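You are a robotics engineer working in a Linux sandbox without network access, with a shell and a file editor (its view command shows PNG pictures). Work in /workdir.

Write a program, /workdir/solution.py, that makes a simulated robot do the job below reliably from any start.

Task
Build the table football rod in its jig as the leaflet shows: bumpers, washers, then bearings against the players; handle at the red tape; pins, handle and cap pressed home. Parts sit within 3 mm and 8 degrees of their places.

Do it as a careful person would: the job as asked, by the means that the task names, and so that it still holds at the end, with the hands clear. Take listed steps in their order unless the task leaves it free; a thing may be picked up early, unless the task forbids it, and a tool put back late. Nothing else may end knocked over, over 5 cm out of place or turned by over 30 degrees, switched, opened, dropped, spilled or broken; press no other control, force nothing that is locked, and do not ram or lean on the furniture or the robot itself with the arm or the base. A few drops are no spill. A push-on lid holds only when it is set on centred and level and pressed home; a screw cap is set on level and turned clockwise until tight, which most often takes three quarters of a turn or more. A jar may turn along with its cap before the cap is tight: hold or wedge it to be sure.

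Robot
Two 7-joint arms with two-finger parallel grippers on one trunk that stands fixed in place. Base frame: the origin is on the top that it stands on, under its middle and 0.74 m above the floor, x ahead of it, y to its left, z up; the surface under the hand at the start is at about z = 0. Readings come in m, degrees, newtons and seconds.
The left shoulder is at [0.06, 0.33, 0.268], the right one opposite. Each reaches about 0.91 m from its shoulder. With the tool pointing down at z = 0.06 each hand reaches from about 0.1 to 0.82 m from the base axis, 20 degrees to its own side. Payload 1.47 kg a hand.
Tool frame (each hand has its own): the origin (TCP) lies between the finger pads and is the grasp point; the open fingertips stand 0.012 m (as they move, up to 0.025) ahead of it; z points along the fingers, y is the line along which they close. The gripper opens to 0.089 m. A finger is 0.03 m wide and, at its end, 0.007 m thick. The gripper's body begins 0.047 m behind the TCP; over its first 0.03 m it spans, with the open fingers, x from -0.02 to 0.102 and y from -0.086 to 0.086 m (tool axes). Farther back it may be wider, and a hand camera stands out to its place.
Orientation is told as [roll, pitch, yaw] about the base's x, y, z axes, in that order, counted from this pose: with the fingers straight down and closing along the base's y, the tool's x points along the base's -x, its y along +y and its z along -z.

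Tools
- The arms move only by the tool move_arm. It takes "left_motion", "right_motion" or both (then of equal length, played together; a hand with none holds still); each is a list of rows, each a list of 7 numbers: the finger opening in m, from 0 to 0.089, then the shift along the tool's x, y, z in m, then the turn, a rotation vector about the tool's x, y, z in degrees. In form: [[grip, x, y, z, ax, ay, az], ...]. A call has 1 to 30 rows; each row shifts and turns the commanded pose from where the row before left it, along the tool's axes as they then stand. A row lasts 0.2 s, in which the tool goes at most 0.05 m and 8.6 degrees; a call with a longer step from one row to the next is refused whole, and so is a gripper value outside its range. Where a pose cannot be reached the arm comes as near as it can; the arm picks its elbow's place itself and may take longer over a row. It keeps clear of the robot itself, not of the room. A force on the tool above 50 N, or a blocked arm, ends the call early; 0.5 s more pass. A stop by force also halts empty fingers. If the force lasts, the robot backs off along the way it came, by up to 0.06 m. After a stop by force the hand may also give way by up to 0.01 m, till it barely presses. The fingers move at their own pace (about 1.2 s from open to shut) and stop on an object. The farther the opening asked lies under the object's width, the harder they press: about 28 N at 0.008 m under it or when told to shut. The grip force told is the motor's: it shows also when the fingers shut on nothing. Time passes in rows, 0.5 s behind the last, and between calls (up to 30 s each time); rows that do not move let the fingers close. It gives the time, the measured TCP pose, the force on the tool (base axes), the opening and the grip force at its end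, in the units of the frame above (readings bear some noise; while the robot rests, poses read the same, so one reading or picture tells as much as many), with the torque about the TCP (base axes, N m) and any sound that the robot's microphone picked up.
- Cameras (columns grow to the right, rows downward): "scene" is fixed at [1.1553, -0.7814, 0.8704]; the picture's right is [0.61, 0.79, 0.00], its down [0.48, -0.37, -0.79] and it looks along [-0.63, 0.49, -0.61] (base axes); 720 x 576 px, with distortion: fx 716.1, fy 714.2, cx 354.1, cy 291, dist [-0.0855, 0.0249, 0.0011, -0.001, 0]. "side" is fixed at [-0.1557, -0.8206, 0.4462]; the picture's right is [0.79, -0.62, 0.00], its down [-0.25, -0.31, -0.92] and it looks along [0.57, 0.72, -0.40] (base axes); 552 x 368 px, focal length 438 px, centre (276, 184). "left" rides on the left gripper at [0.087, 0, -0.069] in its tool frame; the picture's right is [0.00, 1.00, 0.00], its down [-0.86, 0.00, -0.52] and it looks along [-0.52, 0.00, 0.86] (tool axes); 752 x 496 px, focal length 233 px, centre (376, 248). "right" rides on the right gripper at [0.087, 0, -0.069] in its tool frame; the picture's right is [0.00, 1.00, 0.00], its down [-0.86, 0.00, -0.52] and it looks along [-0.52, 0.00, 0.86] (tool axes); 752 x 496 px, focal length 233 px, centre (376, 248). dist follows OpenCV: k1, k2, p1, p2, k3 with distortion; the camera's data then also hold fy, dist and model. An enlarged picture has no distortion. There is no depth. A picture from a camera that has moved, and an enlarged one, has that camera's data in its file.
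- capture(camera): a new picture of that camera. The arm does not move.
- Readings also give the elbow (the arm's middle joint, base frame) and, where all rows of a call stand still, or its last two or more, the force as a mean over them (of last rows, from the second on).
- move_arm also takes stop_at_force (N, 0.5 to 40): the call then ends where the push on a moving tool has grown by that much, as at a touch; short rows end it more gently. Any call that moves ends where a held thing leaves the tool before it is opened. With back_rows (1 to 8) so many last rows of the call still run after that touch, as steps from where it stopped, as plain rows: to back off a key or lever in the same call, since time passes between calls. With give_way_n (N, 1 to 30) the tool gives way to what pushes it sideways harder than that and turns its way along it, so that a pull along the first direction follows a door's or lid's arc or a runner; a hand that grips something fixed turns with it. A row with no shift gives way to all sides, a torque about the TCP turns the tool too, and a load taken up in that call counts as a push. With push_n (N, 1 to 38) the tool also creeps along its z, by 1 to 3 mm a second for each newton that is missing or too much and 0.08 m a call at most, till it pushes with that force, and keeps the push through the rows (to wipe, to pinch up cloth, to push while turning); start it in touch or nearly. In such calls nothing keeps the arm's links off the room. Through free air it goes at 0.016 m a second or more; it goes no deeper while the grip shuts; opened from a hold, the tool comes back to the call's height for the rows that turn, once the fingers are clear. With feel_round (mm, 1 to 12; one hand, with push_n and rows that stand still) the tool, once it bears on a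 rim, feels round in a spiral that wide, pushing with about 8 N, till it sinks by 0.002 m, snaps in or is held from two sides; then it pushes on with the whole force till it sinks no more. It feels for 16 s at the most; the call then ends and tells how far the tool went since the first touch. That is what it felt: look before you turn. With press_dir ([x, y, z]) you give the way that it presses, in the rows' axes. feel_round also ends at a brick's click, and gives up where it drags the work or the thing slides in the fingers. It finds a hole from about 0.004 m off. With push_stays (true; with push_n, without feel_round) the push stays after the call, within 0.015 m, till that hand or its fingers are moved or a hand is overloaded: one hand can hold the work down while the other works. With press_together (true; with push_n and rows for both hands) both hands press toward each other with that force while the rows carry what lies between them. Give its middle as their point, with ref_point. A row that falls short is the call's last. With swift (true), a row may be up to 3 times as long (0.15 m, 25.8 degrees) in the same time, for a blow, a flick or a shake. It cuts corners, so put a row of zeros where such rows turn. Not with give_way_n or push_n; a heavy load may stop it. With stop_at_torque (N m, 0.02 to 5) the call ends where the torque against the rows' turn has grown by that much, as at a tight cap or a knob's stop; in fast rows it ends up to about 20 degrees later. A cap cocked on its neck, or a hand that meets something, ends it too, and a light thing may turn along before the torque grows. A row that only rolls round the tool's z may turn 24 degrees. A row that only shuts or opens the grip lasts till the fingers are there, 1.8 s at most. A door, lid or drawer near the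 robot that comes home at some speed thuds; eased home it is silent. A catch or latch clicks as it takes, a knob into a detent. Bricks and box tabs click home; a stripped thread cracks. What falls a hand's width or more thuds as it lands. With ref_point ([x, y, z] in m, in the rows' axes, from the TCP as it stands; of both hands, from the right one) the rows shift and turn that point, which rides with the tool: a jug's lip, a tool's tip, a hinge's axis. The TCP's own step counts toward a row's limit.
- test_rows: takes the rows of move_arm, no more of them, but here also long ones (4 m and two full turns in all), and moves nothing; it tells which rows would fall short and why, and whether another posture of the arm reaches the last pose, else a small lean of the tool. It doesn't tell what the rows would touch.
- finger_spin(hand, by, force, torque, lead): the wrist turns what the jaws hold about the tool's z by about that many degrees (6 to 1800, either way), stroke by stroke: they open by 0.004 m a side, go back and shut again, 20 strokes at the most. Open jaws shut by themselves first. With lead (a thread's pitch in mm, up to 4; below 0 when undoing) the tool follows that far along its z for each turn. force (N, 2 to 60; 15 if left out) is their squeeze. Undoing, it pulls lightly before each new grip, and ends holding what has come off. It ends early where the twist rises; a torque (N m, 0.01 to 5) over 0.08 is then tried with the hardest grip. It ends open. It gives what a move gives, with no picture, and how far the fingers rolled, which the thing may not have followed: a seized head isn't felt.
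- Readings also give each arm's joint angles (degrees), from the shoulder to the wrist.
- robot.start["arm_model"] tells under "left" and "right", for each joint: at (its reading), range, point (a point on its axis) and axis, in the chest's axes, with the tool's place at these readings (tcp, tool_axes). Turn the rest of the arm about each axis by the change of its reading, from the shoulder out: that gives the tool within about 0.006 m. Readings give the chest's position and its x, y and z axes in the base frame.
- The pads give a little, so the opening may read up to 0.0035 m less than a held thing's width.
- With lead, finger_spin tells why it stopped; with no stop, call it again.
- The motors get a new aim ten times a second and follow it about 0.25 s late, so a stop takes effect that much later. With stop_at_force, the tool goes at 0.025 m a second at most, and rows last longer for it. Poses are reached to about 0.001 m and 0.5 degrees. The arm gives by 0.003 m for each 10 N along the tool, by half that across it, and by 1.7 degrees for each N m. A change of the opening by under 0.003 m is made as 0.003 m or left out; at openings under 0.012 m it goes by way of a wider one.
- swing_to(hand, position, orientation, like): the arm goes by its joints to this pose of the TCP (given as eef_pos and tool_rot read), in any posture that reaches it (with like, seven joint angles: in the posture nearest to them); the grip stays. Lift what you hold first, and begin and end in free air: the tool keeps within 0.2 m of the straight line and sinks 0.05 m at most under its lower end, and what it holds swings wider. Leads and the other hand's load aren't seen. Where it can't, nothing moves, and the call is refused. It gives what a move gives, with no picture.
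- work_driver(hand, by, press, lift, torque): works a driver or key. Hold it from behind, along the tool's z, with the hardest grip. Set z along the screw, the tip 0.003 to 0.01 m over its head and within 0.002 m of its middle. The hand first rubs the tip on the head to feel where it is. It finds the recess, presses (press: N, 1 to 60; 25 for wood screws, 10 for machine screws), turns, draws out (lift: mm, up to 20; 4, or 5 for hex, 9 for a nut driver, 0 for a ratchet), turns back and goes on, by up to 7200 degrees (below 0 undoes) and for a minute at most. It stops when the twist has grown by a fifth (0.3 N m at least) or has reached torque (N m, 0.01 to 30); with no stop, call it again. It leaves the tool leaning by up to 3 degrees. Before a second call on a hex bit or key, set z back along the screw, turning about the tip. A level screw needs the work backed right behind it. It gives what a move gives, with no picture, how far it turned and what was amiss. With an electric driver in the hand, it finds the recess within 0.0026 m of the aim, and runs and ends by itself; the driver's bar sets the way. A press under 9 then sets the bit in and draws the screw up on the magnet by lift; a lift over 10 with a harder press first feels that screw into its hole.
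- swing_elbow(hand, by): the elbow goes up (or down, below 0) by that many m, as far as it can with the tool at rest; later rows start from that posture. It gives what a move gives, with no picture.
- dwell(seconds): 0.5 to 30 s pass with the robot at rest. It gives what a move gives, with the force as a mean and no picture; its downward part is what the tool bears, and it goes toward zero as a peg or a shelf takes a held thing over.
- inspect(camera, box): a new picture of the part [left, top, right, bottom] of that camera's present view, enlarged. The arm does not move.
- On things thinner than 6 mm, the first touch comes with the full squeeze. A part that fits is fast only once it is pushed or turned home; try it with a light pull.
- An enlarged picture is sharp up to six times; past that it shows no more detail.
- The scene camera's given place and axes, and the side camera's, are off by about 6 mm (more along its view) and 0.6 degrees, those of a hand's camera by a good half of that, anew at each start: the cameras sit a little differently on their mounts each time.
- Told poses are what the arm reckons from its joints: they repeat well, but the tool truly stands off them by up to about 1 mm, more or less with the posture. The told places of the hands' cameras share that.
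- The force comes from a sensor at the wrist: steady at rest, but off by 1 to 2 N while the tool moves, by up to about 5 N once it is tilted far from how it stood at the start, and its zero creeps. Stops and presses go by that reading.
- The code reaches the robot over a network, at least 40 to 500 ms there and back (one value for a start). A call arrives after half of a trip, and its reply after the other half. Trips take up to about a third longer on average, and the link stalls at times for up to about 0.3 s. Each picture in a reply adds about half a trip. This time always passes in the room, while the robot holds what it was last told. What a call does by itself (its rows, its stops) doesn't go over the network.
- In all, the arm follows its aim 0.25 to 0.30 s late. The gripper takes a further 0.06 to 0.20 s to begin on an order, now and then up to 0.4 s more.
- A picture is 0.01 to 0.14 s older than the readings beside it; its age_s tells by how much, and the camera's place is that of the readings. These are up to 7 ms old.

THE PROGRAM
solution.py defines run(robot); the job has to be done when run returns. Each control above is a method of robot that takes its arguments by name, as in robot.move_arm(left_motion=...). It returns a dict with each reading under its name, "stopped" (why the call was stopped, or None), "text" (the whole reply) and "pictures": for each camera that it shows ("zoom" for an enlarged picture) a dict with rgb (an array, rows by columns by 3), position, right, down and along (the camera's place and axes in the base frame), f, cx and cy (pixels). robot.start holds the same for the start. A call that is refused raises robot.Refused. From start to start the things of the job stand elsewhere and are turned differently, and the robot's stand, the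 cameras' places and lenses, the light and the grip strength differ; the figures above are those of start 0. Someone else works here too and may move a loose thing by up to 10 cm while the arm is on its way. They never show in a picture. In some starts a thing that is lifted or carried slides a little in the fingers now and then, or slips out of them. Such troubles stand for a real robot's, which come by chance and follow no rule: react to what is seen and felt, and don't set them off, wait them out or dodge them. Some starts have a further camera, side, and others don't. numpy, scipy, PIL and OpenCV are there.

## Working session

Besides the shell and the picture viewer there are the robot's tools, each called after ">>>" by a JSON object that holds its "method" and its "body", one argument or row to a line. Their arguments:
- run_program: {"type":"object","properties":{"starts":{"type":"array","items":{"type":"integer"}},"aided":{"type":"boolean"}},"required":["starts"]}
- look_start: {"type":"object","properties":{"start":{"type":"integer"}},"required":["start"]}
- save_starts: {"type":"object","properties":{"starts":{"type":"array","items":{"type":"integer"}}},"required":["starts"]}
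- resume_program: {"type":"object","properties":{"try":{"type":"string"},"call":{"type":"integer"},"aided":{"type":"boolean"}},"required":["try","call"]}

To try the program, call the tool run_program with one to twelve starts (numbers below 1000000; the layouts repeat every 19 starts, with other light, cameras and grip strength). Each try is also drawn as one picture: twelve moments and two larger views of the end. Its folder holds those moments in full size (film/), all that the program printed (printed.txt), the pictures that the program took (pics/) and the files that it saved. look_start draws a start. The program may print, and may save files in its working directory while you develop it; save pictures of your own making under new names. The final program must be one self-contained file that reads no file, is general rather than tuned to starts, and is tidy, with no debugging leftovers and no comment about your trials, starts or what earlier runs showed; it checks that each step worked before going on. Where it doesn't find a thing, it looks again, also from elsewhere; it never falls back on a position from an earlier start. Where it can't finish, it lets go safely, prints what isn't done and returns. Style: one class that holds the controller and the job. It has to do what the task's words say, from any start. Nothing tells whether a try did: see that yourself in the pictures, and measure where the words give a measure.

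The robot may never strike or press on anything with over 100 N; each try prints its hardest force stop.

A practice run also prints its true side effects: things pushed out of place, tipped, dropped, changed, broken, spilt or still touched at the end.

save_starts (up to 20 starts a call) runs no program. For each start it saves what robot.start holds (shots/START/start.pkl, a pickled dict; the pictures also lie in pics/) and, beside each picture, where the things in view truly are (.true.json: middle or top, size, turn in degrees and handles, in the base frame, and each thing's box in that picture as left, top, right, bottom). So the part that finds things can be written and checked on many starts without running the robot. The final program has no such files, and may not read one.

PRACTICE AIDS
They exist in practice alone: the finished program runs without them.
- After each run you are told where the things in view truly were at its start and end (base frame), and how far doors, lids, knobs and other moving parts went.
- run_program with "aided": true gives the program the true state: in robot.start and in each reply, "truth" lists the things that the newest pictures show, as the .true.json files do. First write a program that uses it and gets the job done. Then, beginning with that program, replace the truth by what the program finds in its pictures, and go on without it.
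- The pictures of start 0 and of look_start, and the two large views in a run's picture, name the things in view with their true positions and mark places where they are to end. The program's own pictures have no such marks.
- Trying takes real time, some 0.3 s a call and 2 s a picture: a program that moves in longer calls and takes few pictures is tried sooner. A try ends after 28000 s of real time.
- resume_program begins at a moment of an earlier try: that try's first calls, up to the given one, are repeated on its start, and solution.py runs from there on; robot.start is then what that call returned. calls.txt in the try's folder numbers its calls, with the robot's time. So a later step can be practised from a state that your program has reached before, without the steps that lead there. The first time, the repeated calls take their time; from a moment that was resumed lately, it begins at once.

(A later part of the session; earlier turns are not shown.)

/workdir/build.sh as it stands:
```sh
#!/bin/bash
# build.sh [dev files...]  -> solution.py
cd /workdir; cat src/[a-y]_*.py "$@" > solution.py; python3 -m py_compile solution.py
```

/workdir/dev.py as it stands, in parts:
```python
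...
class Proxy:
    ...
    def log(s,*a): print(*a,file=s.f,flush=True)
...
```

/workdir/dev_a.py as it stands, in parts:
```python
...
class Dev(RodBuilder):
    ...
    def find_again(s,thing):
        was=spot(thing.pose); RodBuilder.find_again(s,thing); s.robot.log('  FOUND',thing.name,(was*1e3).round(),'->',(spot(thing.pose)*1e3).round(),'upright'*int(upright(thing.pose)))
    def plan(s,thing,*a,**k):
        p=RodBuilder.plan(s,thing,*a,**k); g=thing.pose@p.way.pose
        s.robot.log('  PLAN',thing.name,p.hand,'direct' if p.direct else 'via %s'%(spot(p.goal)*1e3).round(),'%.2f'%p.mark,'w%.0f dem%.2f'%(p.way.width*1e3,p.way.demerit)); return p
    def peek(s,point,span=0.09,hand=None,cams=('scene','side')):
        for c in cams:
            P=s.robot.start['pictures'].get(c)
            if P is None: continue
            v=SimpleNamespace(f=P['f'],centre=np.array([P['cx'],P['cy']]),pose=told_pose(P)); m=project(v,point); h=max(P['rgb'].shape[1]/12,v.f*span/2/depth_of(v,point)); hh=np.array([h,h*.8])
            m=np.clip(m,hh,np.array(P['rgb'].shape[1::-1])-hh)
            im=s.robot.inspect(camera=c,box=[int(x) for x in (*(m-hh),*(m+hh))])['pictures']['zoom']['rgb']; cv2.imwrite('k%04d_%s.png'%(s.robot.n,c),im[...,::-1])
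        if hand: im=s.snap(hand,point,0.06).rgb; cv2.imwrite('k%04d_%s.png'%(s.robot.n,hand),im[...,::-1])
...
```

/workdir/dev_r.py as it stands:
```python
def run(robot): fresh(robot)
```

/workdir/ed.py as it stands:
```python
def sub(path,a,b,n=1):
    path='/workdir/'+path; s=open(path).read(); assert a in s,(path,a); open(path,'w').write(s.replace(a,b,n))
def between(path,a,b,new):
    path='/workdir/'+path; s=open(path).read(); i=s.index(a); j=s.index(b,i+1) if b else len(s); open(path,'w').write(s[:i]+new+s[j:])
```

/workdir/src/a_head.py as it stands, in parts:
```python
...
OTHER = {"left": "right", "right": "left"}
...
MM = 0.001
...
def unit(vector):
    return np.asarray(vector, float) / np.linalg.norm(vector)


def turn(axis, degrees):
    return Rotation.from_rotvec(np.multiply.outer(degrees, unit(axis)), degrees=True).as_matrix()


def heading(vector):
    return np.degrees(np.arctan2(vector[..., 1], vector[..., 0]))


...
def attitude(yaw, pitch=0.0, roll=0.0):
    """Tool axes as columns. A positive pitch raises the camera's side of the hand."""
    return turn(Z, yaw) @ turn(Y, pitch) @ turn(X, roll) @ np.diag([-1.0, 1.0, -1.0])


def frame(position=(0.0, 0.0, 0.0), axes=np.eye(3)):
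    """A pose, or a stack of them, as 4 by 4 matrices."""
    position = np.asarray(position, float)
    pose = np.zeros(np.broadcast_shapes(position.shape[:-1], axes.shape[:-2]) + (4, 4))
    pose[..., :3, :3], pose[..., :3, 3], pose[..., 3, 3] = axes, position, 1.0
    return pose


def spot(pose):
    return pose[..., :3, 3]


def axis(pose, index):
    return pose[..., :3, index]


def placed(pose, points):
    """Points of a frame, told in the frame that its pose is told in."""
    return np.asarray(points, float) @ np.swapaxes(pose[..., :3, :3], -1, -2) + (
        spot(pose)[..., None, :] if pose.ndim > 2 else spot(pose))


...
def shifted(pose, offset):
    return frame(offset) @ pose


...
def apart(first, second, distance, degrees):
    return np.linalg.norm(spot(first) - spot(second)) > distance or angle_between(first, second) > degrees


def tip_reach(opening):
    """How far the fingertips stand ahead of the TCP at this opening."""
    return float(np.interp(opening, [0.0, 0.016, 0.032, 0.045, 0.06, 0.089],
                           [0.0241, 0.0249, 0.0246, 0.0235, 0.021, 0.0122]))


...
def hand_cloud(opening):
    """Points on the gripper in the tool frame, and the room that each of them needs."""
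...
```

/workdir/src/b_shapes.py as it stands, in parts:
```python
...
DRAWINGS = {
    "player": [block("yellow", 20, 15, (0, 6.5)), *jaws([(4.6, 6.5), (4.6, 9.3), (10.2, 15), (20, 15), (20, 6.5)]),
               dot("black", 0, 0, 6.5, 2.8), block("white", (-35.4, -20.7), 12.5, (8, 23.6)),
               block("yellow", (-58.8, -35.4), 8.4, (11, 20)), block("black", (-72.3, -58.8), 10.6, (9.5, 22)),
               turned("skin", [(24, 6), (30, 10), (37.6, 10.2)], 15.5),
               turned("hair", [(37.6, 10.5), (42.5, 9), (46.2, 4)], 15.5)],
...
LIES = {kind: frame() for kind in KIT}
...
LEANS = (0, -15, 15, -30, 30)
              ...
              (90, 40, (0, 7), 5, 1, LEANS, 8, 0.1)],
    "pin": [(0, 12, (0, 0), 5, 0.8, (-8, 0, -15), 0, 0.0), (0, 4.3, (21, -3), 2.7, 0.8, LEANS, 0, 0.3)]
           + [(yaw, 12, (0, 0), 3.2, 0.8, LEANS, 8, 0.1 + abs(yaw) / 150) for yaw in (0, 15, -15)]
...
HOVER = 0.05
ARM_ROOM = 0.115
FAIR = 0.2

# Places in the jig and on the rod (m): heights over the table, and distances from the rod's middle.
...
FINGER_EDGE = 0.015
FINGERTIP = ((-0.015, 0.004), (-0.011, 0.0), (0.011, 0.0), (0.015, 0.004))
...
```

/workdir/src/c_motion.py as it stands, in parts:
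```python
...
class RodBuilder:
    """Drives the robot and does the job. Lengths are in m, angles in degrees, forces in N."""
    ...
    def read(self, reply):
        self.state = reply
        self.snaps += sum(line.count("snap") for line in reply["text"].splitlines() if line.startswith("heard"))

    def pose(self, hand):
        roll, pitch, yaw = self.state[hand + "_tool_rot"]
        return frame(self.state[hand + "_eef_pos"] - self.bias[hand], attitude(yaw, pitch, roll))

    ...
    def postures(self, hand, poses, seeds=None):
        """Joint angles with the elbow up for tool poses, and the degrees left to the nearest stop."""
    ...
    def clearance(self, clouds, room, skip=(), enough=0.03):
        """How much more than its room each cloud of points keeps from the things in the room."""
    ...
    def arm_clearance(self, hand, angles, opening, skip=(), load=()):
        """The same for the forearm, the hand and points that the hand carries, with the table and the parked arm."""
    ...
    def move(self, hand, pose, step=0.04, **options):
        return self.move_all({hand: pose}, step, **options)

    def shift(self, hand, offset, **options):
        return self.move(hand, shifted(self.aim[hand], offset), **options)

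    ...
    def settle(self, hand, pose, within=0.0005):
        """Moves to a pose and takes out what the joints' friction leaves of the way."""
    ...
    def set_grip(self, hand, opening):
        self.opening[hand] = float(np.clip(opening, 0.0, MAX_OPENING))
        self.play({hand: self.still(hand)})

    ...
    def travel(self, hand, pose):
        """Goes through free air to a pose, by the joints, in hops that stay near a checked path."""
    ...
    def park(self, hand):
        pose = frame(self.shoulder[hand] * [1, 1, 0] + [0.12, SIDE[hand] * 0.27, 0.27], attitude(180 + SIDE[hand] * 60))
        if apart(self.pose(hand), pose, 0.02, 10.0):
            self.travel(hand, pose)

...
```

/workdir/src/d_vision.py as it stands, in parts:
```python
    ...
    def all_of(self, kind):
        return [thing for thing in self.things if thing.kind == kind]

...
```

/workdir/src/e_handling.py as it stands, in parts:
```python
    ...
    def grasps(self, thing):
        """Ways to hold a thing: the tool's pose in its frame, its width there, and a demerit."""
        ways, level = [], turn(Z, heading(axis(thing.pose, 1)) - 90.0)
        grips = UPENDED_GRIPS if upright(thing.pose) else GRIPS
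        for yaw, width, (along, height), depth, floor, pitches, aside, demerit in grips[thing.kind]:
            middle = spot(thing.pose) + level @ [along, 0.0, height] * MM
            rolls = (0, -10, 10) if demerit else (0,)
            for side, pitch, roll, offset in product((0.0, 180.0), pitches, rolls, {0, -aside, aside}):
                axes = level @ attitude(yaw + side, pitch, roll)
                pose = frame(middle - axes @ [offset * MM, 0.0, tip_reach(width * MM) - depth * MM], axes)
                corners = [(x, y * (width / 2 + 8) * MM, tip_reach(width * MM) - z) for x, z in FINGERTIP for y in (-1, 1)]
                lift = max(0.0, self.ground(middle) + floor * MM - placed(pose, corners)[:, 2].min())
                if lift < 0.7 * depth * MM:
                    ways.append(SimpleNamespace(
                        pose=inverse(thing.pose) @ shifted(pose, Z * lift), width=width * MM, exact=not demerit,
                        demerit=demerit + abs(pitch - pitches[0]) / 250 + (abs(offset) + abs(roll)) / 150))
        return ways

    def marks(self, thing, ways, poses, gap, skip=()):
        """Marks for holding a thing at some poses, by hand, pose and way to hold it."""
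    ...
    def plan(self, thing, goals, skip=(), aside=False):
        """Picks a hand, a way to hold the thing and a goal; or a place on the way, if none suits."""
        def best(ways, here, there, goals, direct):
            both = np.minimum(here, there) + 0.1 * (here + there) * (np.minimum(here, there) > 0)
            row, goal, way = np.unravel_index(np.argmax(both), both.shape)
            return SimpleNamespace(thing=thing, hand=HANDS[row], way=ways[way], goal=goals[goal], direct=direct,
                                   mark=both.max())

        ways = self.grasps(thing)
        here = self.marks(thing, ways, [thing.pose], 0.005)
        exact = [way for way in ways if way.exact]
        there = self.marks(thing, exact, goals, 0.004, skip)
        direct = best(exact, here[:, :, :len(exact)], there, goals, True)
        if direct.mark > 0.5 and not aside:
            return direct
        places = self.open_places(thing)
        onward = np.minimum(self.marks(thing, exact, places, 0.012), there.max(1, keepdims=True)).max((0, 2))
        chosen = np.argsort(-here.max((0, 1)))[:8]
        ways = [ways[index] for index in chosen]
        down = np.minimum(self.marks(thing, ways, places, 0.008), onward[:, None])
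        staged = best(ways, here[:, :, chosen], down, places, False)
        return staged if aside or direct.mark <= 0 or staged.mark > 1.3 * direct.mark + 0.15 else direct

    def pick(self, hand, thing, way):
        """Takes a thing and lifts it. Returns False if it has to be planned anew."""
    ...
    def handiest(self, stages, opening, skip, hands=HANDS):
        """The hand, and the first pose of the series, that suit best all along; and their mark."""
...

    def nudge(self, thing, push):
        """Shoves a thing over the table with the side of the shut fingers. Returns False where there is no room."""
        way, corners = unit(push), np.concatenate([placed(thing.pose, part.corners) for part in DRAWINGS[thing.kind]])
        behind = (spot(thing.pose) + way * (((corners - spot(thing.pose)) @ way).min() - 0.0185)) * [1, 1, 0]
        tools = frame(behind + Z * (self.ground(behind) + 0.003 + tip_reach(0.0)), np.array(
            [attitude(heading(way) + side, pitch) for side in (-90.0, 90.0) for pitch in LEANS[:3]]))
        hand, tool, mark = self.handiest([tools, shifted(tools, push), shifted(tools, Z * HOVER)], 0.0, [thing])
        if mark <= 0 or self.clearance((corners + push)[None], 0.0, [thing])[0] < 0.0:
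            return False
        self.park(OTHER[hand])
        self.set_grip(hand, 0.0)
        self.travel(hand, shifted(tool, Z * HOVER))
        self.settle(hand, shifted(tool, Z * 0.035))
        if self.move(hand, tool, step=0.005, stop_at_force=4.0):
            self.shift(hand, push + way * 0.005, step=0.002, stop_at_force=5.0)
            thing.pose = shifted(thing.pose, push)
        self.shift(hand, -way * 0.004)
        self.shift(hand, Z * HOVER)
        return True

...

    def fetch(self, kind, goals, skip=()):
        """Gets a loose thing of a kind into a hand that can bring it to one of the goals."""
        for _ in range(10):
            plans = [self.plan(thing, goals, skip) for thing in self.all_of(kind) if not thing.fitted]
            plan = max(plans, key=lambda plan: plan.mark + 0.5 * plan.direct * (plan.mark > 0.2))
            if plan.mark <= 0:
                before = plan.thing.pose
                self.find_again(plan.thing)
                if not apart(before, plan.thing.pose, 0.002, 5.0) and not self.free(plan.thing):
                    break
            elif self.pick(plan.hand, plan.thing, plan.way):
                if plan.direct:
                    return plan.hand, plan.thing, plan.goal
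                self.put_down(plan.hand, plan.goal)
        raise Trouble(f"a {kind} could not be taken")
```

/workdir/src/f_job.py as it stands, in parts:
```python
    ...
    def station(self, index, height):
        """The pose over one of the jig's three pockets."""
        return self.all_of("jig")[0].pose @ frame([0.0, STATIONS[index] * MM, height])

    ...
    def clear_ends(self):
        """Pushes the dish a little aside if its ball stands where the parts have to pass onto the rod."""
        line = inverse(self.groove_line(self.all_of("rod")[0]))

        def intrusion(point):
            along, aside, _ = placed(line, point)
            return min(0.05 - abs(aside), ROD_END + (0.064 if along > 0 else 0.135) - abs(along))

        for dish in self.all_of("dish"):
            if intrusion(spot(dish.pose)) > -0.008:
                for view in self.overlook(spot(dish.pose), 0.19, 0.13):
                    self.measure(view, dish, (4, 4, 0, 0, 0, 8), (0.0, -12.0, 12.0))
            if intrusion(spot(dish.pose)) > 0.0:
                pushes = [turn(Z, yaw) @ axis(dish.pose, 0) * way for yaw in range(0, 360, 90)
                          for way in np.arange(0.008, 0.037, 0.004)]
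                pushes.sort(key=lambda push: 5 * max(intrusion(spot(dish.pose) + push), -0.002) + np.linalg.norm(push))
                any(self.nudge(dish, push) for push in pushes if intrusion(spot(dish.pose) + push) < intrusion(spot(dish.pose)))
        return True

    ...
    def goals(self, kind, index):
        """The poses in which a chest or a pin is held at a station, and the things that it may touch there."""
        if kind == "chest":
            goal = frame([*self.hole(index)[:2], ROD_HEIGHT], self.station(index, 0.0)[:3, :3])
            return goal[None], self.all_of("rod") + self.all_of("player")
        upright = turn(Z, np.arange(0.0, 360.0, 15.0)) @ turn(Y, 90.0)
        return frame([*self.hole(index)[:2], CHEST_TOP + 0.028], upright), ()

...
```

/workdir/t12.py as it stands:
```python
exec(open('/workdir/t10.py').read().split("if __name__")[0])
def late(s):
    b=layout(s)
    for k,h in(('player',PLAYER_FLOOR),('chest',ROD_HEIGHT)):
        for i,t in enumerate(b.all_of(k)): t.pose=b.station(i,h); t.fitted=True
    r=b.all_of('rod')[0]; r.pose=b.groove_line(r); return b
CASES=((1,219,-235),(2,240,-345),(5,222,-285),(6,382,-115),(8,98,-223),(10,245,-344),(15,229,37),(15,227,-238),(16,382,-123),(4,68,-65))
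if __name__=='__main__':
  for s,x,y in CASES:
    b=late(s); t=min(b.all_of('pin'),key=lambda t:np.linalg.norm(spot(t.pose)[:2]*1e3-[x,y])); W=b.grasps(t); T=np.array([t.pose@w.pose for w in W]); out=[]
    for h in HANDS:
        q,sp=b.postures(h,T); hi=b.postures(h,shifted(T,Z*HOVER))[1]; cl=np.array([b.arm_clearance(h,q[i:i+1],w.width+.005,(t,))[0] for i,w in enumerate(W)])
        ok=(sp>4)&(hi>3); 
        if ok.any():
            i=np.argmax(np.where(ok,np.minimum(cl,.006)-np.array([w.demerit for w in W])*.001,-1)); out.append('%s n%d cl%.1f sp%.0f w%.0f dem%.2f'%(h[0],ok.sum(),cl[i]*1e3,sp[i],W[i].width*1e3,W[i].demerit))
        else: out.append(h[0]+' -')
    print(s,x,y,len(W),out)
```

View /workdir/pics/m0.png

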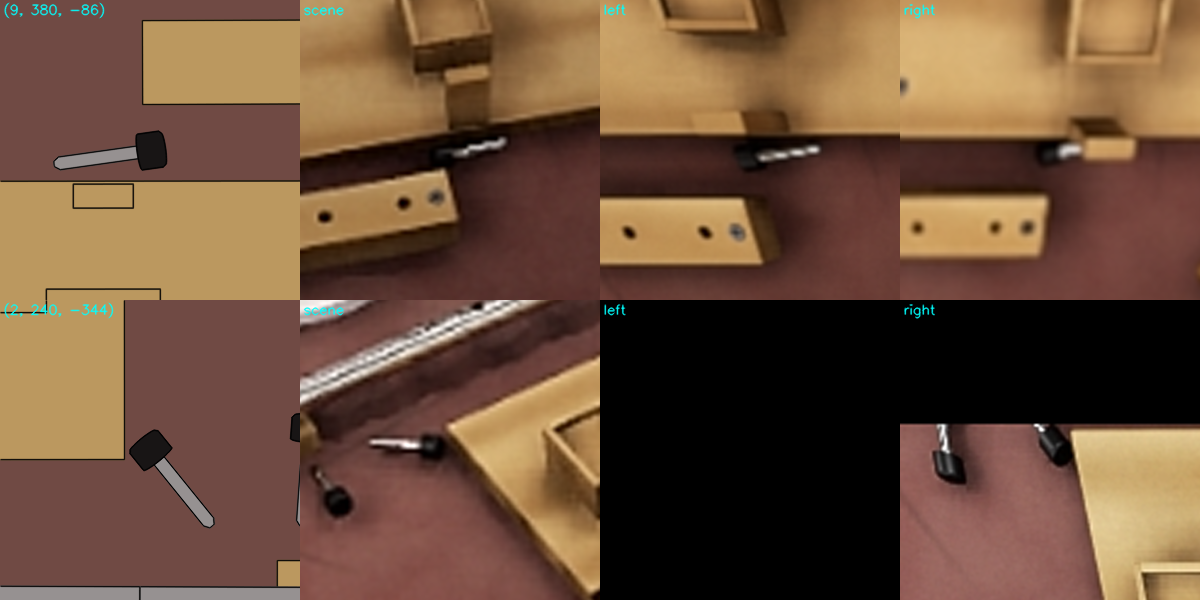

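```bash
cd /workdir && cat > /tmp/e.py <<'EOF'
import sys; sys.path.insert(0,'/workdir')
from ed import *
sub('src/b_shapes.py','''(0, 4.3, (21, -3), 2.7, 0.8, LEANS, 0, 0.3)]''','''(0, 4.3, (24, -3.3), 2.4, 0.8, LEANS[:3], 0, 0.3),
            (0, 4.3, (29, -4), 1.8, 0.8, LEANS[3:], 0, 0.35)]''')
between('src/e_handling.py','''    def nudge(self, thing, push):''','''    def fetch(self, kind''','''    def plan_shove(self, thing, push):
        """The hand, opening and pose with which a finger's edge can best shove a thing over the table; and a mark."""
        way, corners = unit(push), np.concatenate([placed(thing.pose, part.corners) for part in DRAWINGS[thing.kind]])
        plans = [SimpleNamespace(mark=0.0)]
        swept = corners + np.linspace(0.0, 1.0, 8)[:, None, None] * push
        free = self.clearance(swept, 0.0, [thing])
        if free.min() < min(free[0], 0.0) - 0.001:
            return plans[0]
        behind = (spot(thing.pose) + way * (((corners - spot(thing.pose)) @ way).min() - 0.004)) * [1, 1, 0]
        for opening in (0.0, 0.04, 0.065, 0.085):
            tools, tip = [], tip_reach(opening)
            for side, finger, pitch, roll in product((-1, 1), {-np.sign(opening), np.sign(opening)}, LEANS[:3], LEANS[:3]):
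                axes = attitude(heading(-side * way), pitch, roll)
                tool = frame(behind - axes @ [side * FINGER_EDGE, finger * (opening / 2 + 0.0035), tip - 0.004], axes)
                tips = [(x, y * (opening / 2 + 0.007), tip - z) for x, z in FINGERTIP for y in (-1, 1)]
                lift = 0.0015 - placed(tool, tips)[:, 2].min()
                if lift < 0.0095:
                    tools.append(shifted(tool, Z * (self.ground(behind) + lift)))
            stages = [shifted(np.array(tools), offset) for offset in (*np.linspace(0.0, push + way * 0.004, 4), Z * HOVER)]
            hand, tool, mark = self.handiest(stages, opening, [thing])
            plans.append(SimpleNamespace(hand=hand, tool=tool, opening=opening, push=push, mark=mark))
            if mark > 0.6:
                break
        return max(plans, key=lambda plan: plan.mark)

    def shove(self, thing, plan):
        hand, way = plan.hand, unit(plan.push)
        self.park(OTHER[hand])
        self.set_grip(hand, plan.opening)
        self.travel(hand, shifted(plan.tool, Z * HOVER))
        self.settle(hand, shifted(plan.tool, Z * 0.035))
        if self.move(hand, plan.tool, step=0.005, stop_at_force=4.0):
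            self.shift(hand, plan.push + way * 0.004, step=0.003, stop_at_force=5.0)
            thing.pose = shifted(thing.pose, way * max(0.0, (spot(self.pose(hand)) - spot(plan.tool)) @ way - 0.004))
        else:
            self.setbacks.append((hand, plan.tool, 0.3))
        self.shift(hand, -way * 0.003)
        self.shift(hand, Z * HOVER)

    def free(self, thing):
        """Shoves a part that is hard to take to where it is easier. Returns False if there is no way to."""
        ways, options = self.grasps(thing), []
        now = self.marks(thing, ways, [thing.pose], 0.005).max(initial=0.0)
        for yaw, length in product(range(0, 360, 30), (0.02, 0.045, 0.07)):
            plan = self.plan_shove(thing, turn(Z, heading(axis(thing.pose, 1)) + yaw) @ X * length)
            if plan.mark > 0:
                then = self.marks(thing, ways, [shifted(thing.pose, plan.push)], 0.005).max(initial=1.0 - bool(ways))
                if then > now + 0.1:
                    options.append((min(plan.mark, 0.5) + min(then, 0.6) - length, plan))
        if options:
            self.shove(thing, max(options, key=lambda option: option[0])[1])
            self.find_again(thing)
        return bool(options)

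''')
between('src/e_handling.py','''            if plan.mark <= 0:
                before''','''                if plan.direct:
                    return plan.hand''','''            if plan.mark < TIGHT:
                before = plan.thing.pose
                self.find_again(plan.thing)
                if apart(before, plan.thing.pose, 0.005, 10.0) or self.free(plan.thing):
                    continue
                plan = self.plan(plan.thing, goals, skip)
            if plan.mark <= 0:
                break
            if self.pick(plan.hand, plan.thing, plan.way):
''')
sub('src/e_handling.py','''        ways = self.grasps(thing)
        here = self.marks(thing, ways, [thing.pose], 0.005)
        exact = [way for way in ways if way.exact]
        there = self.marks(thing, exact, goals, 0.004, skip)
        direct = best(exact, here[:, :, :len(exact)], there, goals, True)
        if direct.mark > 0.5 and not aside:
            return direct
''','''        ways = self.grasps(thing)
        exact = [way for way in ways if way.exact]
        if not exact:
            return SimpleNamespace(thing=thing, direct=False, mark=0.0)
        there = self.marks(thing, exact, goals, 0.004, skip)
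        direct = best(exact, self.marks(thing, exact, [thing.pose], 0.005), there, goals, True)
        if direct.mark > 0.5 and not aside:
            return direct
        here = self.marks(thing, ways, [thing.pose], 0.005)
''')
sub('src/e_handling.py','''        ways, level = [], turn(Z, heading(axis(thing.pose, 1)) - 90.0)
''','''        ways, level = [], turn(Z, heading(axis(thing.pose, 1)) - 90.0)
        ground = min(self.ground(spot(thing.pose)), max(0.0, spot(thing.pose)[2] - spot(LIES[thing.kind])[2] + 0.001))
''')
sub('src/e_handling.py','lift = max(0.0, self.ground(middle) + floor * MM','lift = max(0.0, ground + floor * MM')
sub('src/b_shapes.py','FAIR = 0.2\n','FAIR, TIGHT = 0.2, 0.12\n')
sub('src/f_job.py','''                any(self.nudge(dish, push) for push in pushes if intrusion(spot(dish.pose) + push) < intrusion(spot(dish.pose)))
''','''                for push in pushes:
                    if intrusion(spot(dish.pose) + push) < intrusion(spot(dish.pose)):
                        plan = self.plan_shove(dish, push)
                        if plan.mark > 0:
                            self.shove(dish, plan)
                            break
''')
sub('dev_a.py','''p=RodBuilder.plan(s,thing,*a,**k); g=thing.pose@p.way.pose
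''','''p=RodBuilder.plan(s,thing,*a,**k)
        if not hasattr(p,'way'): return p
''')
sub('dev_a.py','''    def peek(''','''    def shove(s,thing,plan):
        s.robot.log('  SHOVE',thing.name,plan.hand,plan.opening,(plan.push*1e3).round(),'%.2f'%plan.mark); RodBuilder.shove(s,thing,plan)
    def peek(''')
EOF
python3 /tmp/e.py; ./build.sh dev.py dev_a.py dev_r.py; cat > /tmp/x.py <<'EOF'
exec(open('/workdir/t12.py').read().split("\nif __name__")[0])
for s,x,y in ((9,380,-86),(2,240,-345),(6,382,-115),(10,245,-344),(15,229,37),(5,222,-285)):
    b=late(s); t=min(b.all_of('pin'),key=lambda t:np.linalg.norm(spot(t.pose)[:2]*1e3-[x,y])); t0=time.time()
    b.things=[u for u in b.things if u.kind!='pin' or u is t]
    def shove(t,p): print('  ',p.hand,p.opening,(p.push*1e3).round(),round(p.mark,2)); t.pose=shifted(t.pose,p.push)
    b.shove=shove; b.find_again=lambda t:None
    m=b.plan(t,*b.goals('pin',1)).mark; r=b.free(t); print(s,round(m,2),r,round(b.plan(t,*b.goals('pin',1)).mark,2),'%.0fs'%(time.time()-t0))
EOF
python3 /tmp/x.py
```

```text
9 -0.01 False -0.01 30s
   right 0.0 [ -7. -19.   0.] 0.25
2 -0.01 True 0.35 31s
6 0.17 False 0.17 14s
   right 0.0 [-20. -40.   0.] 0.25
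10 -0.01 True 0.63 45s
   right 0.085 [-8. 18.  0.] 0.33
15 0.29 True 0.76 65s
5 0.36 False 0.36 42s
```

```bash
cd /workdir && cat > /tmp/e.py <<'EOF'
import sys; sys.path.insert(0,'/workdir')
from ed import *
sub('src/e_handling.py','''        for yaw, length in product(range(0, 360, 30), (0.02, 0.045, 0.07)):
            plan = self.plan_shove(thing, turn(Z, heading(axis(thing.pose, 1)) + yaw) @ X * length)
''','''        for length, yaw in product((0.02, 0.045, 0.07), range(0, 360, 30)):
            plan = self.plan_shove(thing, turn(Z, yaw) @ axis(self.station(1, 0.0), 0) * length)
''')
sub('src/e_handling.py','''                    options.append((min(plan.mark, 0.5) + min(then, 0.6) - length, plan))
''','''                    options.append((min(plan.mark, 0.5) + min(then, 0.5) - length, plan))
                    if options[-1][0] > 0.8:
                        break
''')
EOF
python3 /tmp/e.py; python3 /tmp/x.py
```

```text
9 -0.01 False -0.01 35s
2 -0.01 False -0.01 36s
   right 0.085 [  0. -70.   0.] 0.39
6 0.17 True 0.36 32s
   right 0.04 [ 10. -17.   0.] 0.16
10 -0.01 True 0.66 45s
   right 0.085 [-10.  17.   0.] 0.33
15 0.29 True 0.76 15s
5 0.36 False 0.36 41s
```

```bash
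cd /workdir && cat > /tmp/y.py <<'EOF'
exec(open('/workdir/t12.py').read().split("\nif __name__")[0])
for s,x,y in ((9,380,-86),(2,240,-345)):
    b=late(s); t=min(b.all_of('pin'),key=lambda t:np.linalg.norm(spot(t.pose)[:2]*1e3-[x,y])); t0=time.time()
    b.things=[u for u in b.things if u.kind!='pin' or u is t]; W=b.grasps(t)
    for L in (.02,.045,.07):
      for yaw in range(0,360,15):
        p=b.plan_shove(t,turn(Z,yaw)@X*L)
        if p.mark>0: print(s,L,yaw,p.hand,p.opening,round(p.mark,2),round(b.marks(t,W,[shifted(t.pose,p.push)],.005).max(),2))
    if s==9:
        c=np.concatenate([placed(t.pose,q.corners) for q in DRAWINGS['pin']]); print(b.clearance(c+np.linspace(0,1,8)[:,None,None]*Y*.045,0.,[t]))
        for op in (.04,.065,.085):
          for yaw in (90,270):
            for f in (-1,1):
              ax=attitude(yaw); T=frame(np.array([.380,-.086-.009-.015,.0015])-ax@[0,f*(op/2+.0035),tip_reach(op)],ax)
              print(op,yaw,f,[(b.arm_clearance('right',b.postures('right',shifted(T,Y*d)[None])[0],op,[t])[0]*1e3).round(1) for d in (0,.02,.04,.06)])
EOF
python3 /tmp/y.py | sed 's/np.float64//g'
```

```text
[0.0037 0.0037 0.0037 0.0037 0.0037 0.0038 0.0038 0.0038]
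0.04 90 -1 [(-5.5), (-6.0), (-6.0), (-6.0)]
0.04 90 1 [(0.1), (-2.7), (-2.7), (-2.7)]
0.04 270 -1 [(0.1), (-2.7), (-2.7), (-2.7)]
0.04 270 1 [(-5.5), (-6.0), (-6.0), (-6.0)]
0.065 90 -1 [(-7.6), (-8.5), (-8.5), (-8.5)]
0.065 90 1 [(0.2), (-2.7), (-2.7), (-2.7)]
0.065 270 -1 [(0.2), (-2.7), (-2.7), (-2.7)]
0.065 270 1 [(-7.6), (-8.5), (-8.5), (-8.5)]
0.085 90 -1 [(-5.5), (-6.1), (-6.1), (-6.1)]
0.085 90 1 [(0.2), (-2.7), (-2.7), (-2.7)]
0.085 270 -1 [(0.2), (-2.7), (-2.7), (-2.7)]
0.085 270 1 [(-5.5), (-6.1), (-6.1), (-6.1)]
2 0.02 255 left 0.085 0.28 0.27
2 0.02 285 right 0.04 0.22 0.24
2 0.045 255 right 0.0 0.25 0.24
2 0.045 285 right 0.04 0.16 0.34
2 0.07 285 right 0.04 0.16 0.66
```

```bash
cd /workdir && cat > /tmp/e.py <<'EOF'
import sys; sys.path.insert(0,'/workdir')
from ed import *
between('src/e_handling.py','''        for opening in (0.0, 0.04, 0.065, 0.085):''','''            plans.append(SimpleNamespace(hand=hand''','''        for opening in (0.0, 0.04, 0.065, 0.085):
            tools, tip, (cloud, room) = [], tip_reach(opening), hand_cloud(opening)
            edges = {finger * (opening / 2 + 0.0035) * bool(opening) + off for finger in (-1, 1) for off in (0, -0.004, 0.004)}
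            for side, edge, pitch, roll in product((-1, 1), edges, LEANS[:3], LEANS[:3]):
                axes = attitude(heading(-side * way), pitch, roll)
                tool = frame(behind - axes @ [side * FINGER_EDGE, edge, tip - 0.004], axes)
                lift = 0.0015 - placed(tool, cloud)[:, 2].min()
                if lift < 0.0095:
                    tools.append(shifted(tool, Z * (self.ground(behind) + lift)))
            stages = np.array([shifted(np.array(tools), offset)
                               for offset in (*np.linspace(0.0, push + way * 0.004, 4), Z * HOVER)])
            for index in range(4):
                stages = stages[:, self.clearance(placed(stages[index], cloud), room, [thing], 0.002) > 0]
            if not stages.size:
                continue
            hand, tool, mark = self.handiest(stages, opening, [thing])
''')
sub('src/e_handling.py','range(0, 360, 30)):\n            plan = self.plan_shove','range(0, 360, 15)):\n            plan = self.plan_shove')
EOF
python3 /tmp/e.py; python3 /tmp/x.py
```

```text
   right 0.0 [  0. -20.   0.] 0.47
9 -0.01 True 0.18 15s
   right 0.04 [ 18. -68.   0.] 0.16
2 -0.01 True 0.8 39s
   right 0.04 [  0. -70.   0.] 0.94
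6 0.17 True 0.36 25s
   left 0.0 [  0. -45.   0.] 0.32
10 -0.01 True 0.84 59s
   right 0.0 [-5. 19.  0.] 0.59
15 0.29 True 0.72 16s
5 0.36 False 0.36 19s
```

```bash
cd /workdir && ./build.sh dev.py dev_a.py dev_r.py
```

```text
(no output)
```

>>> {"method": "run_program", "body": {
  "starts": [218,230,234,219]
}}

```text
start 218: the program ran to its end; ended at 354 s after 241 calls; force stops 0; side effects: none; picture: runs/053_start218/film.png
truly, at the start (base frame, m): football player middle [0.463, 0.2, 0.013], turned -94.0 degrees; player chest middle [0.438, 0.132, 0.007], turned -47.0 degrees; football player middle [0.396, 0.267, 0.013], turned -85.0 degrees; player chest middle [0.238, 0.167, 0.007], turned 88.0 degrees; football player middle [0.371, 0.34, 0.013], turned -88.0 degrees; player chest middle [0.433, 0.026, 0.007], turned 60.0 degrees; player rod middle [0.188, -0.07, 0.022], turned 90.0 degrees; rod bumper middle [0.405, -0.27, 0.019], turned 90.0 degrees; rod bumper middle [0.473, -0.27, 0.019], turned 90.0 degrees; rod washer middle [0.405, -0.318, 0.021], turned 90.0 degrees; rod washer middle [0.473, -0.318, 0.021], turned 90.0 degrees; rod bearing middle [0.405, -0.366, 0.025], turned -126.0 degrees; rod bearing middle [0.473, -0.366, 0.025], turned -126.0 degrees; end cap middle [0.473, -0.439, 0.017], turned -90.0 degrees; push pin middle [0.378, -0.072, 0.004], turned 98.0 degrees; push pin middle [0.368, -0.312, 0.008], turned 156.0 degrees
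truly, at the end (base frame, m): football player middle [0.463, 0.2, 0.013], turned -94.0 degrees; player chest middle [0.438, 0.132, 0.007], turned -47.0 degrees; football player middle [0.396, 0.267, 0.013], turned -85.0 degrees; player chest middle [0.238, 0.167, 0.007], turned 88.0 degrees; football player middle [0.371, 0.34, 0.013], turned -88.0 degrees; player chest middle [0.433, 0.026, 0.007], turned 60.0 degrees; player rod middle [0.188, -0.07, 0.022], turned 90.0 degrees; rod bumper middle [0.405, -0.27, 0.019], turned 90.0 degrees; rod bumper middle [0.473, -0.27, 0.019], turned 90.0 degrees; rod washer middle [0.405, -0.318, 0.021], turned 90.0 degrees; rod washer middle [0.473, -0.318, 0.021], turned 90.0 degrees; rod bearing middle [0.405, -0.366, 0.025], turned -126.0 degrees; rod bearing middle [0.473, -0.366, 0.025], turned -126.0 degrees; end cap middle [0.473, -0.439, 0.017], turned -90.0 degrees; push pin middle [0.378, -0.072, 0.004], turned 98.0 degrees; push pin middle [0.368, -0.312, 0.008], turned 156.0 degrees
Stopped: the pin was not found again. Not done: room for the players, player 1, player 2, player 3, room at the ends, room for the rod, rod, chest 1, chest 2, chest 3, pin 1, pin 2, pin 3, bumpers, washers, bearings, handle and cap, last look

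start 230: the program crashed; ended at 277 s after 201 calls; force stops 0; side effects: none; picture: runs/053_start230/film.png
truly, at the start (base frame, m): football player middle [0.381, 0.153, 0.013], turned -87.0 degrees; player chest middle [0.592, 0.162, 0.007], turned -164.0 degrees; football player middle [0.367, 0.235, 0.013], turned -96.0 degrees; player chest middle [0.408, -0.003, 0.007], turned -168.0 degrees; football player middle [0.528, 0.382, 0.013], turned 160.0 degrees; player chest middle [0.45, -0.238, 0.007], turned -22.0 degrees; player rod middle [0.188, -0.12, 0.022], turned 90.0 degrees; rod bumper middle [0.405, -0.32, 0.019], turned 90.0 degrees; rod bumper middle [0.473, -0.32, 0.019], turned 90.0 degrees; rod washer middle [0.405, -0.368, 0.021], turned 90.0 degrees; rod washer middle [0.473, -0.368, 0.021], turned 90.0 degrees; rod bearing middle [0.405, -0.416, 0.025], turned -126.0 degrees; rod bearing middle [0.473, -0.416, 0.025], turned -126.0 degrees; end cap middle [0.473, -0.489, 0.017], turned -90.0 degrees; push pin middle [0.233, -0.396, 0.004], turned 176.0 degrees; push pin middle [0.229, -0.353, 0.004], turned -141.0 degrees
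truly, at the end (base frame, m): football player middle [0.296, 0.05, 0.043], turned -90.0 degrees; player chest middle [0.592, 0.162, 0.007], turned -164.0 degrees; football player middle [0.296, -0.29, 0.043], turned -90.0 degrees; player chest middle [0.408, -0.003, 0.007], turned -168.0 degrees; football player middle [0.295, -0.12, 0.043], turned -90.0 degrees; player chest middle [0.45, -0.238, 0.007], turned -22.0 degrees; player rod middle [0.188, -0.12, 0.022], turned 90.0 degrees; rod bumper middle [0.405, -0.32, 0.019], turned 90.0 degrees; rod bumper middle [0.473, -0.32, 0.019], turned 90.0 degrees; rod washer middle [0.405, -0.368, 0.021], turned 90.0 degrees; rod washer middle [0.473, -0.368, 0.021], turned 90.0 degrees; rod bearing middle [0.405, -0.416, 0.025], turned -126.0 degrees; rod bearing middle [0.473, -0.416, 0.025], turned -126.0 degrees; end cap middle [0.473, -0.489, 0.017], turned -90.0 degrees; push pin middle [0.233, -0.396, 0.004], turned 176.0 degrees; push pin middle [0.442, -0.077, 0.004], turned 15.0 degrees
room for the players again
Traceback (most recent call last):
  File "solution.py", line 1951, in run
    def run(robot): fresh(robot)
                    ~~~~~^^^^^^^
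  File "solution.py", line 1931, in fresh
    try: b.build()
         ~~~~~~~^^
  File "solution.py", line 1835, in build
    self.insist(*steps[0])
    ~~~~~~~~~~~^^^^^^^^^^^
  File "solution.py", line 1928, in insist
    RodBuilder.insist(s,name,logged,*a)
    ~~~~~~~~~~~~~~~~~^^^^^^^^^^^^^^^^^^
  File "solution.py", line 1811, in insist
    if step(*arguments):
       ~~~~^^^^^^^^^^^^
  File "solution.py", line 1922, in logged
    try: r=step(*a)
           ~~~~^^^^
  File "solution.py", line 1552, in lay_rod
    if not rod.fitted and not self.measure_rod(rod, placed(rod.pose, [X * -0.355, X * -0.17, X * 0.17])):
                              ~~~~~~~~~~~~~~~~^^^^^^^^^^^^^^^^^^^^^^^^^^^^^^^^^^^^^^^^^^^^^^^^^^^^^^^^^^
  File "solution.py", line 1532, in measure_rod
    views.append(self.snap(hand, point, 0.13))
                 ~~~~~~~~~^^^^^^^^^^^^^^^^^^^
  File "solution.py", line 885, in snap
    camera = self.camera(hand)
  File "solution.py", line 873, in camera
    f, centre, size = self.lens[hand]
                      ~~~~~~~~~^^^^^^
KeyError: None

start 234: the program crashed; ended at 274 s after 198 calls; force stops 0; side effects: none; picture: runs/053_start234/film.png
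truly, at the start (base frame, m): football player middle [0.454, 0.263, 0.013], turned -86.0 degrees; player chest middle [0.252, 0.312, 0.007], turned 95.0 degrees; football player middle [0.43, 0.324, 0.013], turned -89.0 degrees; player chest middle [0.295, 0.222, 0.007], turned 18.0 degrees; football player middle [0.306, 0.421, 0.013], turned -85.0 degrees; player chest middle [0.439, 0.184, 0.007], turned -92.0 degrees; player rod middle [0.188, -0.02, 0.022], turned 90.0 degrees; rod bumper middle [0.405, -0.22, 0.019], turned 90.0 degrees; rod bumper middle [0.473, -0.22, 0.019], turned 90.0 degrees; rod washer middle [0.405, -0.268, 0.021], turned 90.0 degrees; rod washer middle [0.473, -0.268, 0.021], turned 90.0 degrees; rod bearing middle [0.405, -0.316, 0.025], turned -126.0 degrees; rod bearing middle [0.473, -0.316, 0.025], turned -126.0 degrees; end cap middle [0.473, -0.389, 0.017], turned -90.0 degrees; push pin middle [0.387, -0.101, 0.004], turned 69.0 degrees; push pin middle [0.29, -0.337, 0.004], turned -90.0 degrees
truly, at the end (base frame, m): football player middle [0.296, -0.02, 0.043], turned -90.0 degrees; player chest middle [0.252, 0.312, 0.007], turned 95.0 degrees; football player middle [0.296, -0.19, 0.043], turned -90.0 degrees; player chest middle [0.441, 0.041, 0.007], turned 90.0 degrees; football player middle [0.296, 0.15, 0.043], turned -90.0 degrees; player chest middle [0.439, 0.184, 0.007], turned -92.0 degrees; player rod middle [0.188, -0.02, 0.022], turned 90.0 degrees; rod bumper middle [0.405, -0.22, 0.019], turned 90.0 degrees; rod bumper middle [0.473, -0.22, 0.019], turned 90.0 degrees; rod washer middle [0.405, -0.268, 0.021], turned 90.0 degrees; rod washer middle [0.473, -0.268, 0.021], turned 90.0 degrees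; rod bearing middle [0.405, -0.316, 0.025], turned -126.0 degrees; rod bearing middle [0.473, -0.316, 0.025], turned -126.0 degrees; end cap middle [0.473, -0.389, 0.017], turned -90.0 degrees; push pin middle [0.387, -0.101, 0.004], turned 69.0 degrees; push pin middle [0.29, -0.337, 0.004], turned -90.0 degrees
room for the players again
Traceback (most recent call last):
  File "solution.py", line 1951, in run
    def run(robot): fresh(robot)
                    ~~~~~^^^^^^^
  File "solution.py", line 1931, in fresh
    try: b.build()
         ~~~~~~~^^
  File "solution.py", line 1835, in build
    self.insist(*steps[0])
    ~~~~~~~~~~~^^^^^^^^^^^
  File "solution.py", line 1928, in insist
    RodBuilder.insist(s,name,logged,*a)
    ~~~~~~~~~~~~~~~~~^^^^^^^^^^^^^^^^^^
  File "solution.py", line 1811, in insist
    if step(*arguments):
       ~~~~^^^^^^^^^^^^
  File "solution.py", line 1922, in logged
    try: r=step(*a)
           ~~~~^^^^
  File "solution.py", line 1552, in lay_rod
    if not rod.fitted and not self.measure_rod(rod, placed(rod.pose, [X * -0.355, X * -0.17, X * 0.17])):
                              ~~~~~~~~~~~~~~~~^^^^^^^^^^^^^^^^^^^^^^^^^^^^^^^^^^^^^^^^^^^^^^^^^^^^^^^^^^
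  File "solution.py", line 1532, in measure_rod
    views.append(self.snap(hand, point, 0.13))
                 ~~~~~~~~~^^^^^^^^^^^^^^^^^^^
  File "solution.py", line 885, in snap
    camera = self.camera(hand)
  File "solution.py", line 873, in camera
    f, centre, size = self.lens[hand]
                      ~~~~~~~~~^^^^^^
KeyError: None

start 219: the program crashed; ended at 465 s after 362 calls; force stops 0; side effects: none; picture: runs/053_start219/film.png
truly, at the start (base frame, m): football player middle [0.416, 0.123, 0.013], turned -87.0 degrees; player chest middle [0.58, 0.148, 0.007], turned -87.0 degrees; football player middle [0.43, 0.225, 0.013], turned -88.0 degrees; player chest middle [0.266, 0.162, 0.007], turned -13.0 degrees; football player middle [0.332, 0.311, 0.013], turned -77.0 degrees; player chest middle [0.425, 0.0, 0.007], turned 19.0 degrees; player rod middle [0.188, -0.12, 0.022], turned 90.0 degrees; rod bumper middle [0.405, -0.32, 0.019], turned 90.0 degrees; rod bumper middle [0.473, -0.32, 0.019], turned 90.0 degrees; rod washer middle [0.405, -0.368, 0.021], turned 90.0 degrees; rod washer middle [0.473, -0.368, 0.021], turned 90.0 degrees; rod bearing middle [0.405, -0.416, 0.025], turned -126.0 degrees; rod bearing middle [0.473, -0.416, 0.025], turned -126.0 degrees; end cap middle [0.473, -0.489, 0.017], turned -90.0 degrees; push pin middle [0.222, -0.015, 0.004], turned 60.0 degrees; push pin middle [0.258, -0.35, 0.004], turned -26.0 degrees
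truly, at the end (base frame, m): football player middle [0.297, -0.29, 0.043], turned -90.0 degrees; player chest middle [0.58, 0.148, 0.007], turned -87.0 degrees; football player middle [0.297, 0.05, 0.043], turned -90.0 degrees; player chest middle [0.266, 0.162, 0.007], turned -13.0 degrees; football player middle [0.297, -0.12, 0.043], turned -90.0 degrees; player chest middle [0.425, 0.0, 0.007], turned 19.0 degrees; player rod middle [0.188, -0.12, 0.022], turned 90.0 degrees; rod bumper middle [0.405, -0.32, 0.019], turned 90.0 degrees; rod bumper middle [0.473, -0.32, 0.019], turned 90.0 degrees; rod washer middle [0.405, -0.368, 0.021], turned 90.0 degrees; rod washer middle [0.473, -0.368, 0.021], turned 90.0 degrees; rod bearing middle [0.405, -0.416, 0.025], turned -126.0 degrees; rod bearing middle [0.473, -0.416, 0.025], turned -126.0 degrees; end cap middle [0.473, -0.489, 0.017], turned -90.0 degrees; push pin middle [0.222, -0.015, 0.004], turned 60.0 degrees; push pin middle [0.479, 0.298, 0.004], turned -1.0 degrees
room for the players again
room for the players again
room for the players again
player 2 again
Traceback (most recent call last):
  File "solution.py", line 1951, in run
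    def run(robot): fresh(robot)
                    ~~~~~^^^^^^^
  File "solution.py", line 1931, in fresh
    try: b.build()
         ~~~~~~~^^
  File "solution.py", line 1835, in build
    self.insist(*steps[0])
    ~~~~~~~~~~~^^^^^^^^^^^
  File "solution.py", line 1928, in insist
    RodBuilder.insist(s,name,logged,*a)
    ~~~~~~~~~~~~~~~~~^^^^^^^^^^^^^^^^^^
  File "solution.py", line 1811, in insist
    if step(*arguments):
       ~~~~^^^^^^^^^^^^
  File "solution.py", line 1922, in logged
    try: r=step(*a)
           ~~~~^^^^
  File "solution.py", line 1552, in lay_rod
    if not rod.fitted and not self.measure_rod(rod, placed(rod.pose, [X * -0.355, X * -0.17, X * 0.17])):
                              ~~~~~~~~~~~~~~~~^^^^^^^^^^^^^^^^^^^^^^^^^^^^^^^^^^^^^^^^^^^^^^^^^^^^^^^^^^
  File "solution.py", line 1532, in measure_rod
    views.append(self.snap(hand, point, 0.13))
                 ~~~~~~~~~^^^^^^^^^^^^^^^^^^^
  File "solution.py", line 885, in snap
    camera = self.camera(hand)
  File "solution.py", line 873, in camera
    f, centre, size = self.lens[hand]
                      ~~~~~~~~~^^^^^^
KeyError: None
```

```bash
cd /workdir; grep -E "DETECT pin|FOUND|STEP" runs/053_start218/log.txt | cut -c1-200; grep -E "fit pin" runs/053_start218/log.txt | cut -c1-120 | head -20; for s in 230 234 219; do echo == $s; grep -E "DETECT pin |FOUND|STEP|SLID|SHOVE|PLAN (pin|chest)|above" runs/053_start$s/log.txt | cut -c1-150 | tr '\n' ';' | sed 's/  */ /g'; echo; done
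```

```text
  DETECT pin block [([409, -150, 0], 1, 0.4)]
  DETECT pin [([556, -319, 6], -139, 0.73), ([379, -87, 6], 98, 0.64)]
  DETECT pin [([264, 149, 6], -177, 0.29)]
  DETECT pin [([178, 250, 6], 93, 0.52)]
  DETECT pin [([264, 149, 6], 174, 0.31), ([52, -19, 6], 99, 0.29)]
  DETECT pin [([361, 322, 6], 107, 0.31), ([264, 149, 6], 172, 0.3)]
  DETECT pin []
   fit pin v[34] m0.37 [177.8, 248.8, 6.5] h-96.5 d [-1.3, 0.7, -0.0] [-0.0, -0.0, 4.3]
   fit pin v[43] m0.32 [263.6, 147.3, 6.5] h-98.2 d [0.7, 0.8, -0.0] [-0.0, 0.0, 2.6]
   fit pin v[56] m0.27 [361.1, 320.9, 6.5] h88.0 d [0.2, -0.7, -0.0] [-0.0, 0.0, 4.0]
== 230
 DETECT pin block [([410, -196, 0], 0, 0.5)]; DETECT pin [([246, -395, 6], 176, 0.74), ([239, -341, 6], -139, 0.7), ([386, 72, 6], -32, 0.64)]; PLAN pin 2 left via [426. -80. 6.] 0.13 w12 dem0.38; above 1.0;STEP room for the players False snaps 0;STEP room for the players True snaps 0; above 0.2;STEP player 1 True snaps 0; above -0.0;STEP player 2 True snaps 0; above 0.0;STEP player 3 True snaps 0;STEP room at the ends True snaps 0;STEP room for the rod True snaps 0;
== 234
 DETECT pin block [([409, -93, 0], 0, 0.38)]; DETECT pin [([548, -317, 6], 78, 0.75), ([290, -322, 6], -90, 0.71), ([382, -113, 6], 68, 0.6)]; PLAN chest 3 right via [440. 40. 0.] 1.02 w40 dem0.15; above 0.4;STEP room for the players False snaps 0;STEP room for the players True snaps 0; above 0.1;STEP player 1 True snaps 0; above 0.3;STEP player 2 True snaps 0; above 0.3;STEP player 3 True snaps 0;STEP room at the ends True snaps 0;STEP room for the rod True snaps 0;
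== 219
 DETECT pin block [([410, -193, 0], 0, 0.49)]; DETECT pin [([215, -27, 6], 59, 0.71), ([383, -52, 6], -51, 0.68), ([245, -344, 6], -28, 0.62)]; PLAN pin 2 left via [433. -93. 6.] 0.84 w4 dem0.30; above 0.8;STEP room for the players False snaps 0; PLAN pin 3 left via [465. 300. 6.] 0.22 w8 dem0.44;STEP room for the players False snaps 0; PLAN pin 3 left via [465. 300. 6.] 0.18 w8 dem0.49; INHAND pin SLID [-3.7 0.1 4. ] 2.8; above 14.6;STEP room for the players False snaps 0;STEP room for the players True snaps 0; above 5.0; above 5.2; above 0.2;STEP player 1 True snaps 0; above 4.9; above 4.6; above 4.9; above 5.0; above 4.9; above 4.7; above 5.0; above 4.9; above 5.0; above 4.9; above 5.0; above 4.9; above 4.9; above 1.0;STEP player 2 False snaps 0; above 0.2;STEP player 2 True snaps 0; above 0.3;STEP player 3 True snaps 0;STEP room at the ends True snaps 0;STEP room for the rod True snaps 0;
```

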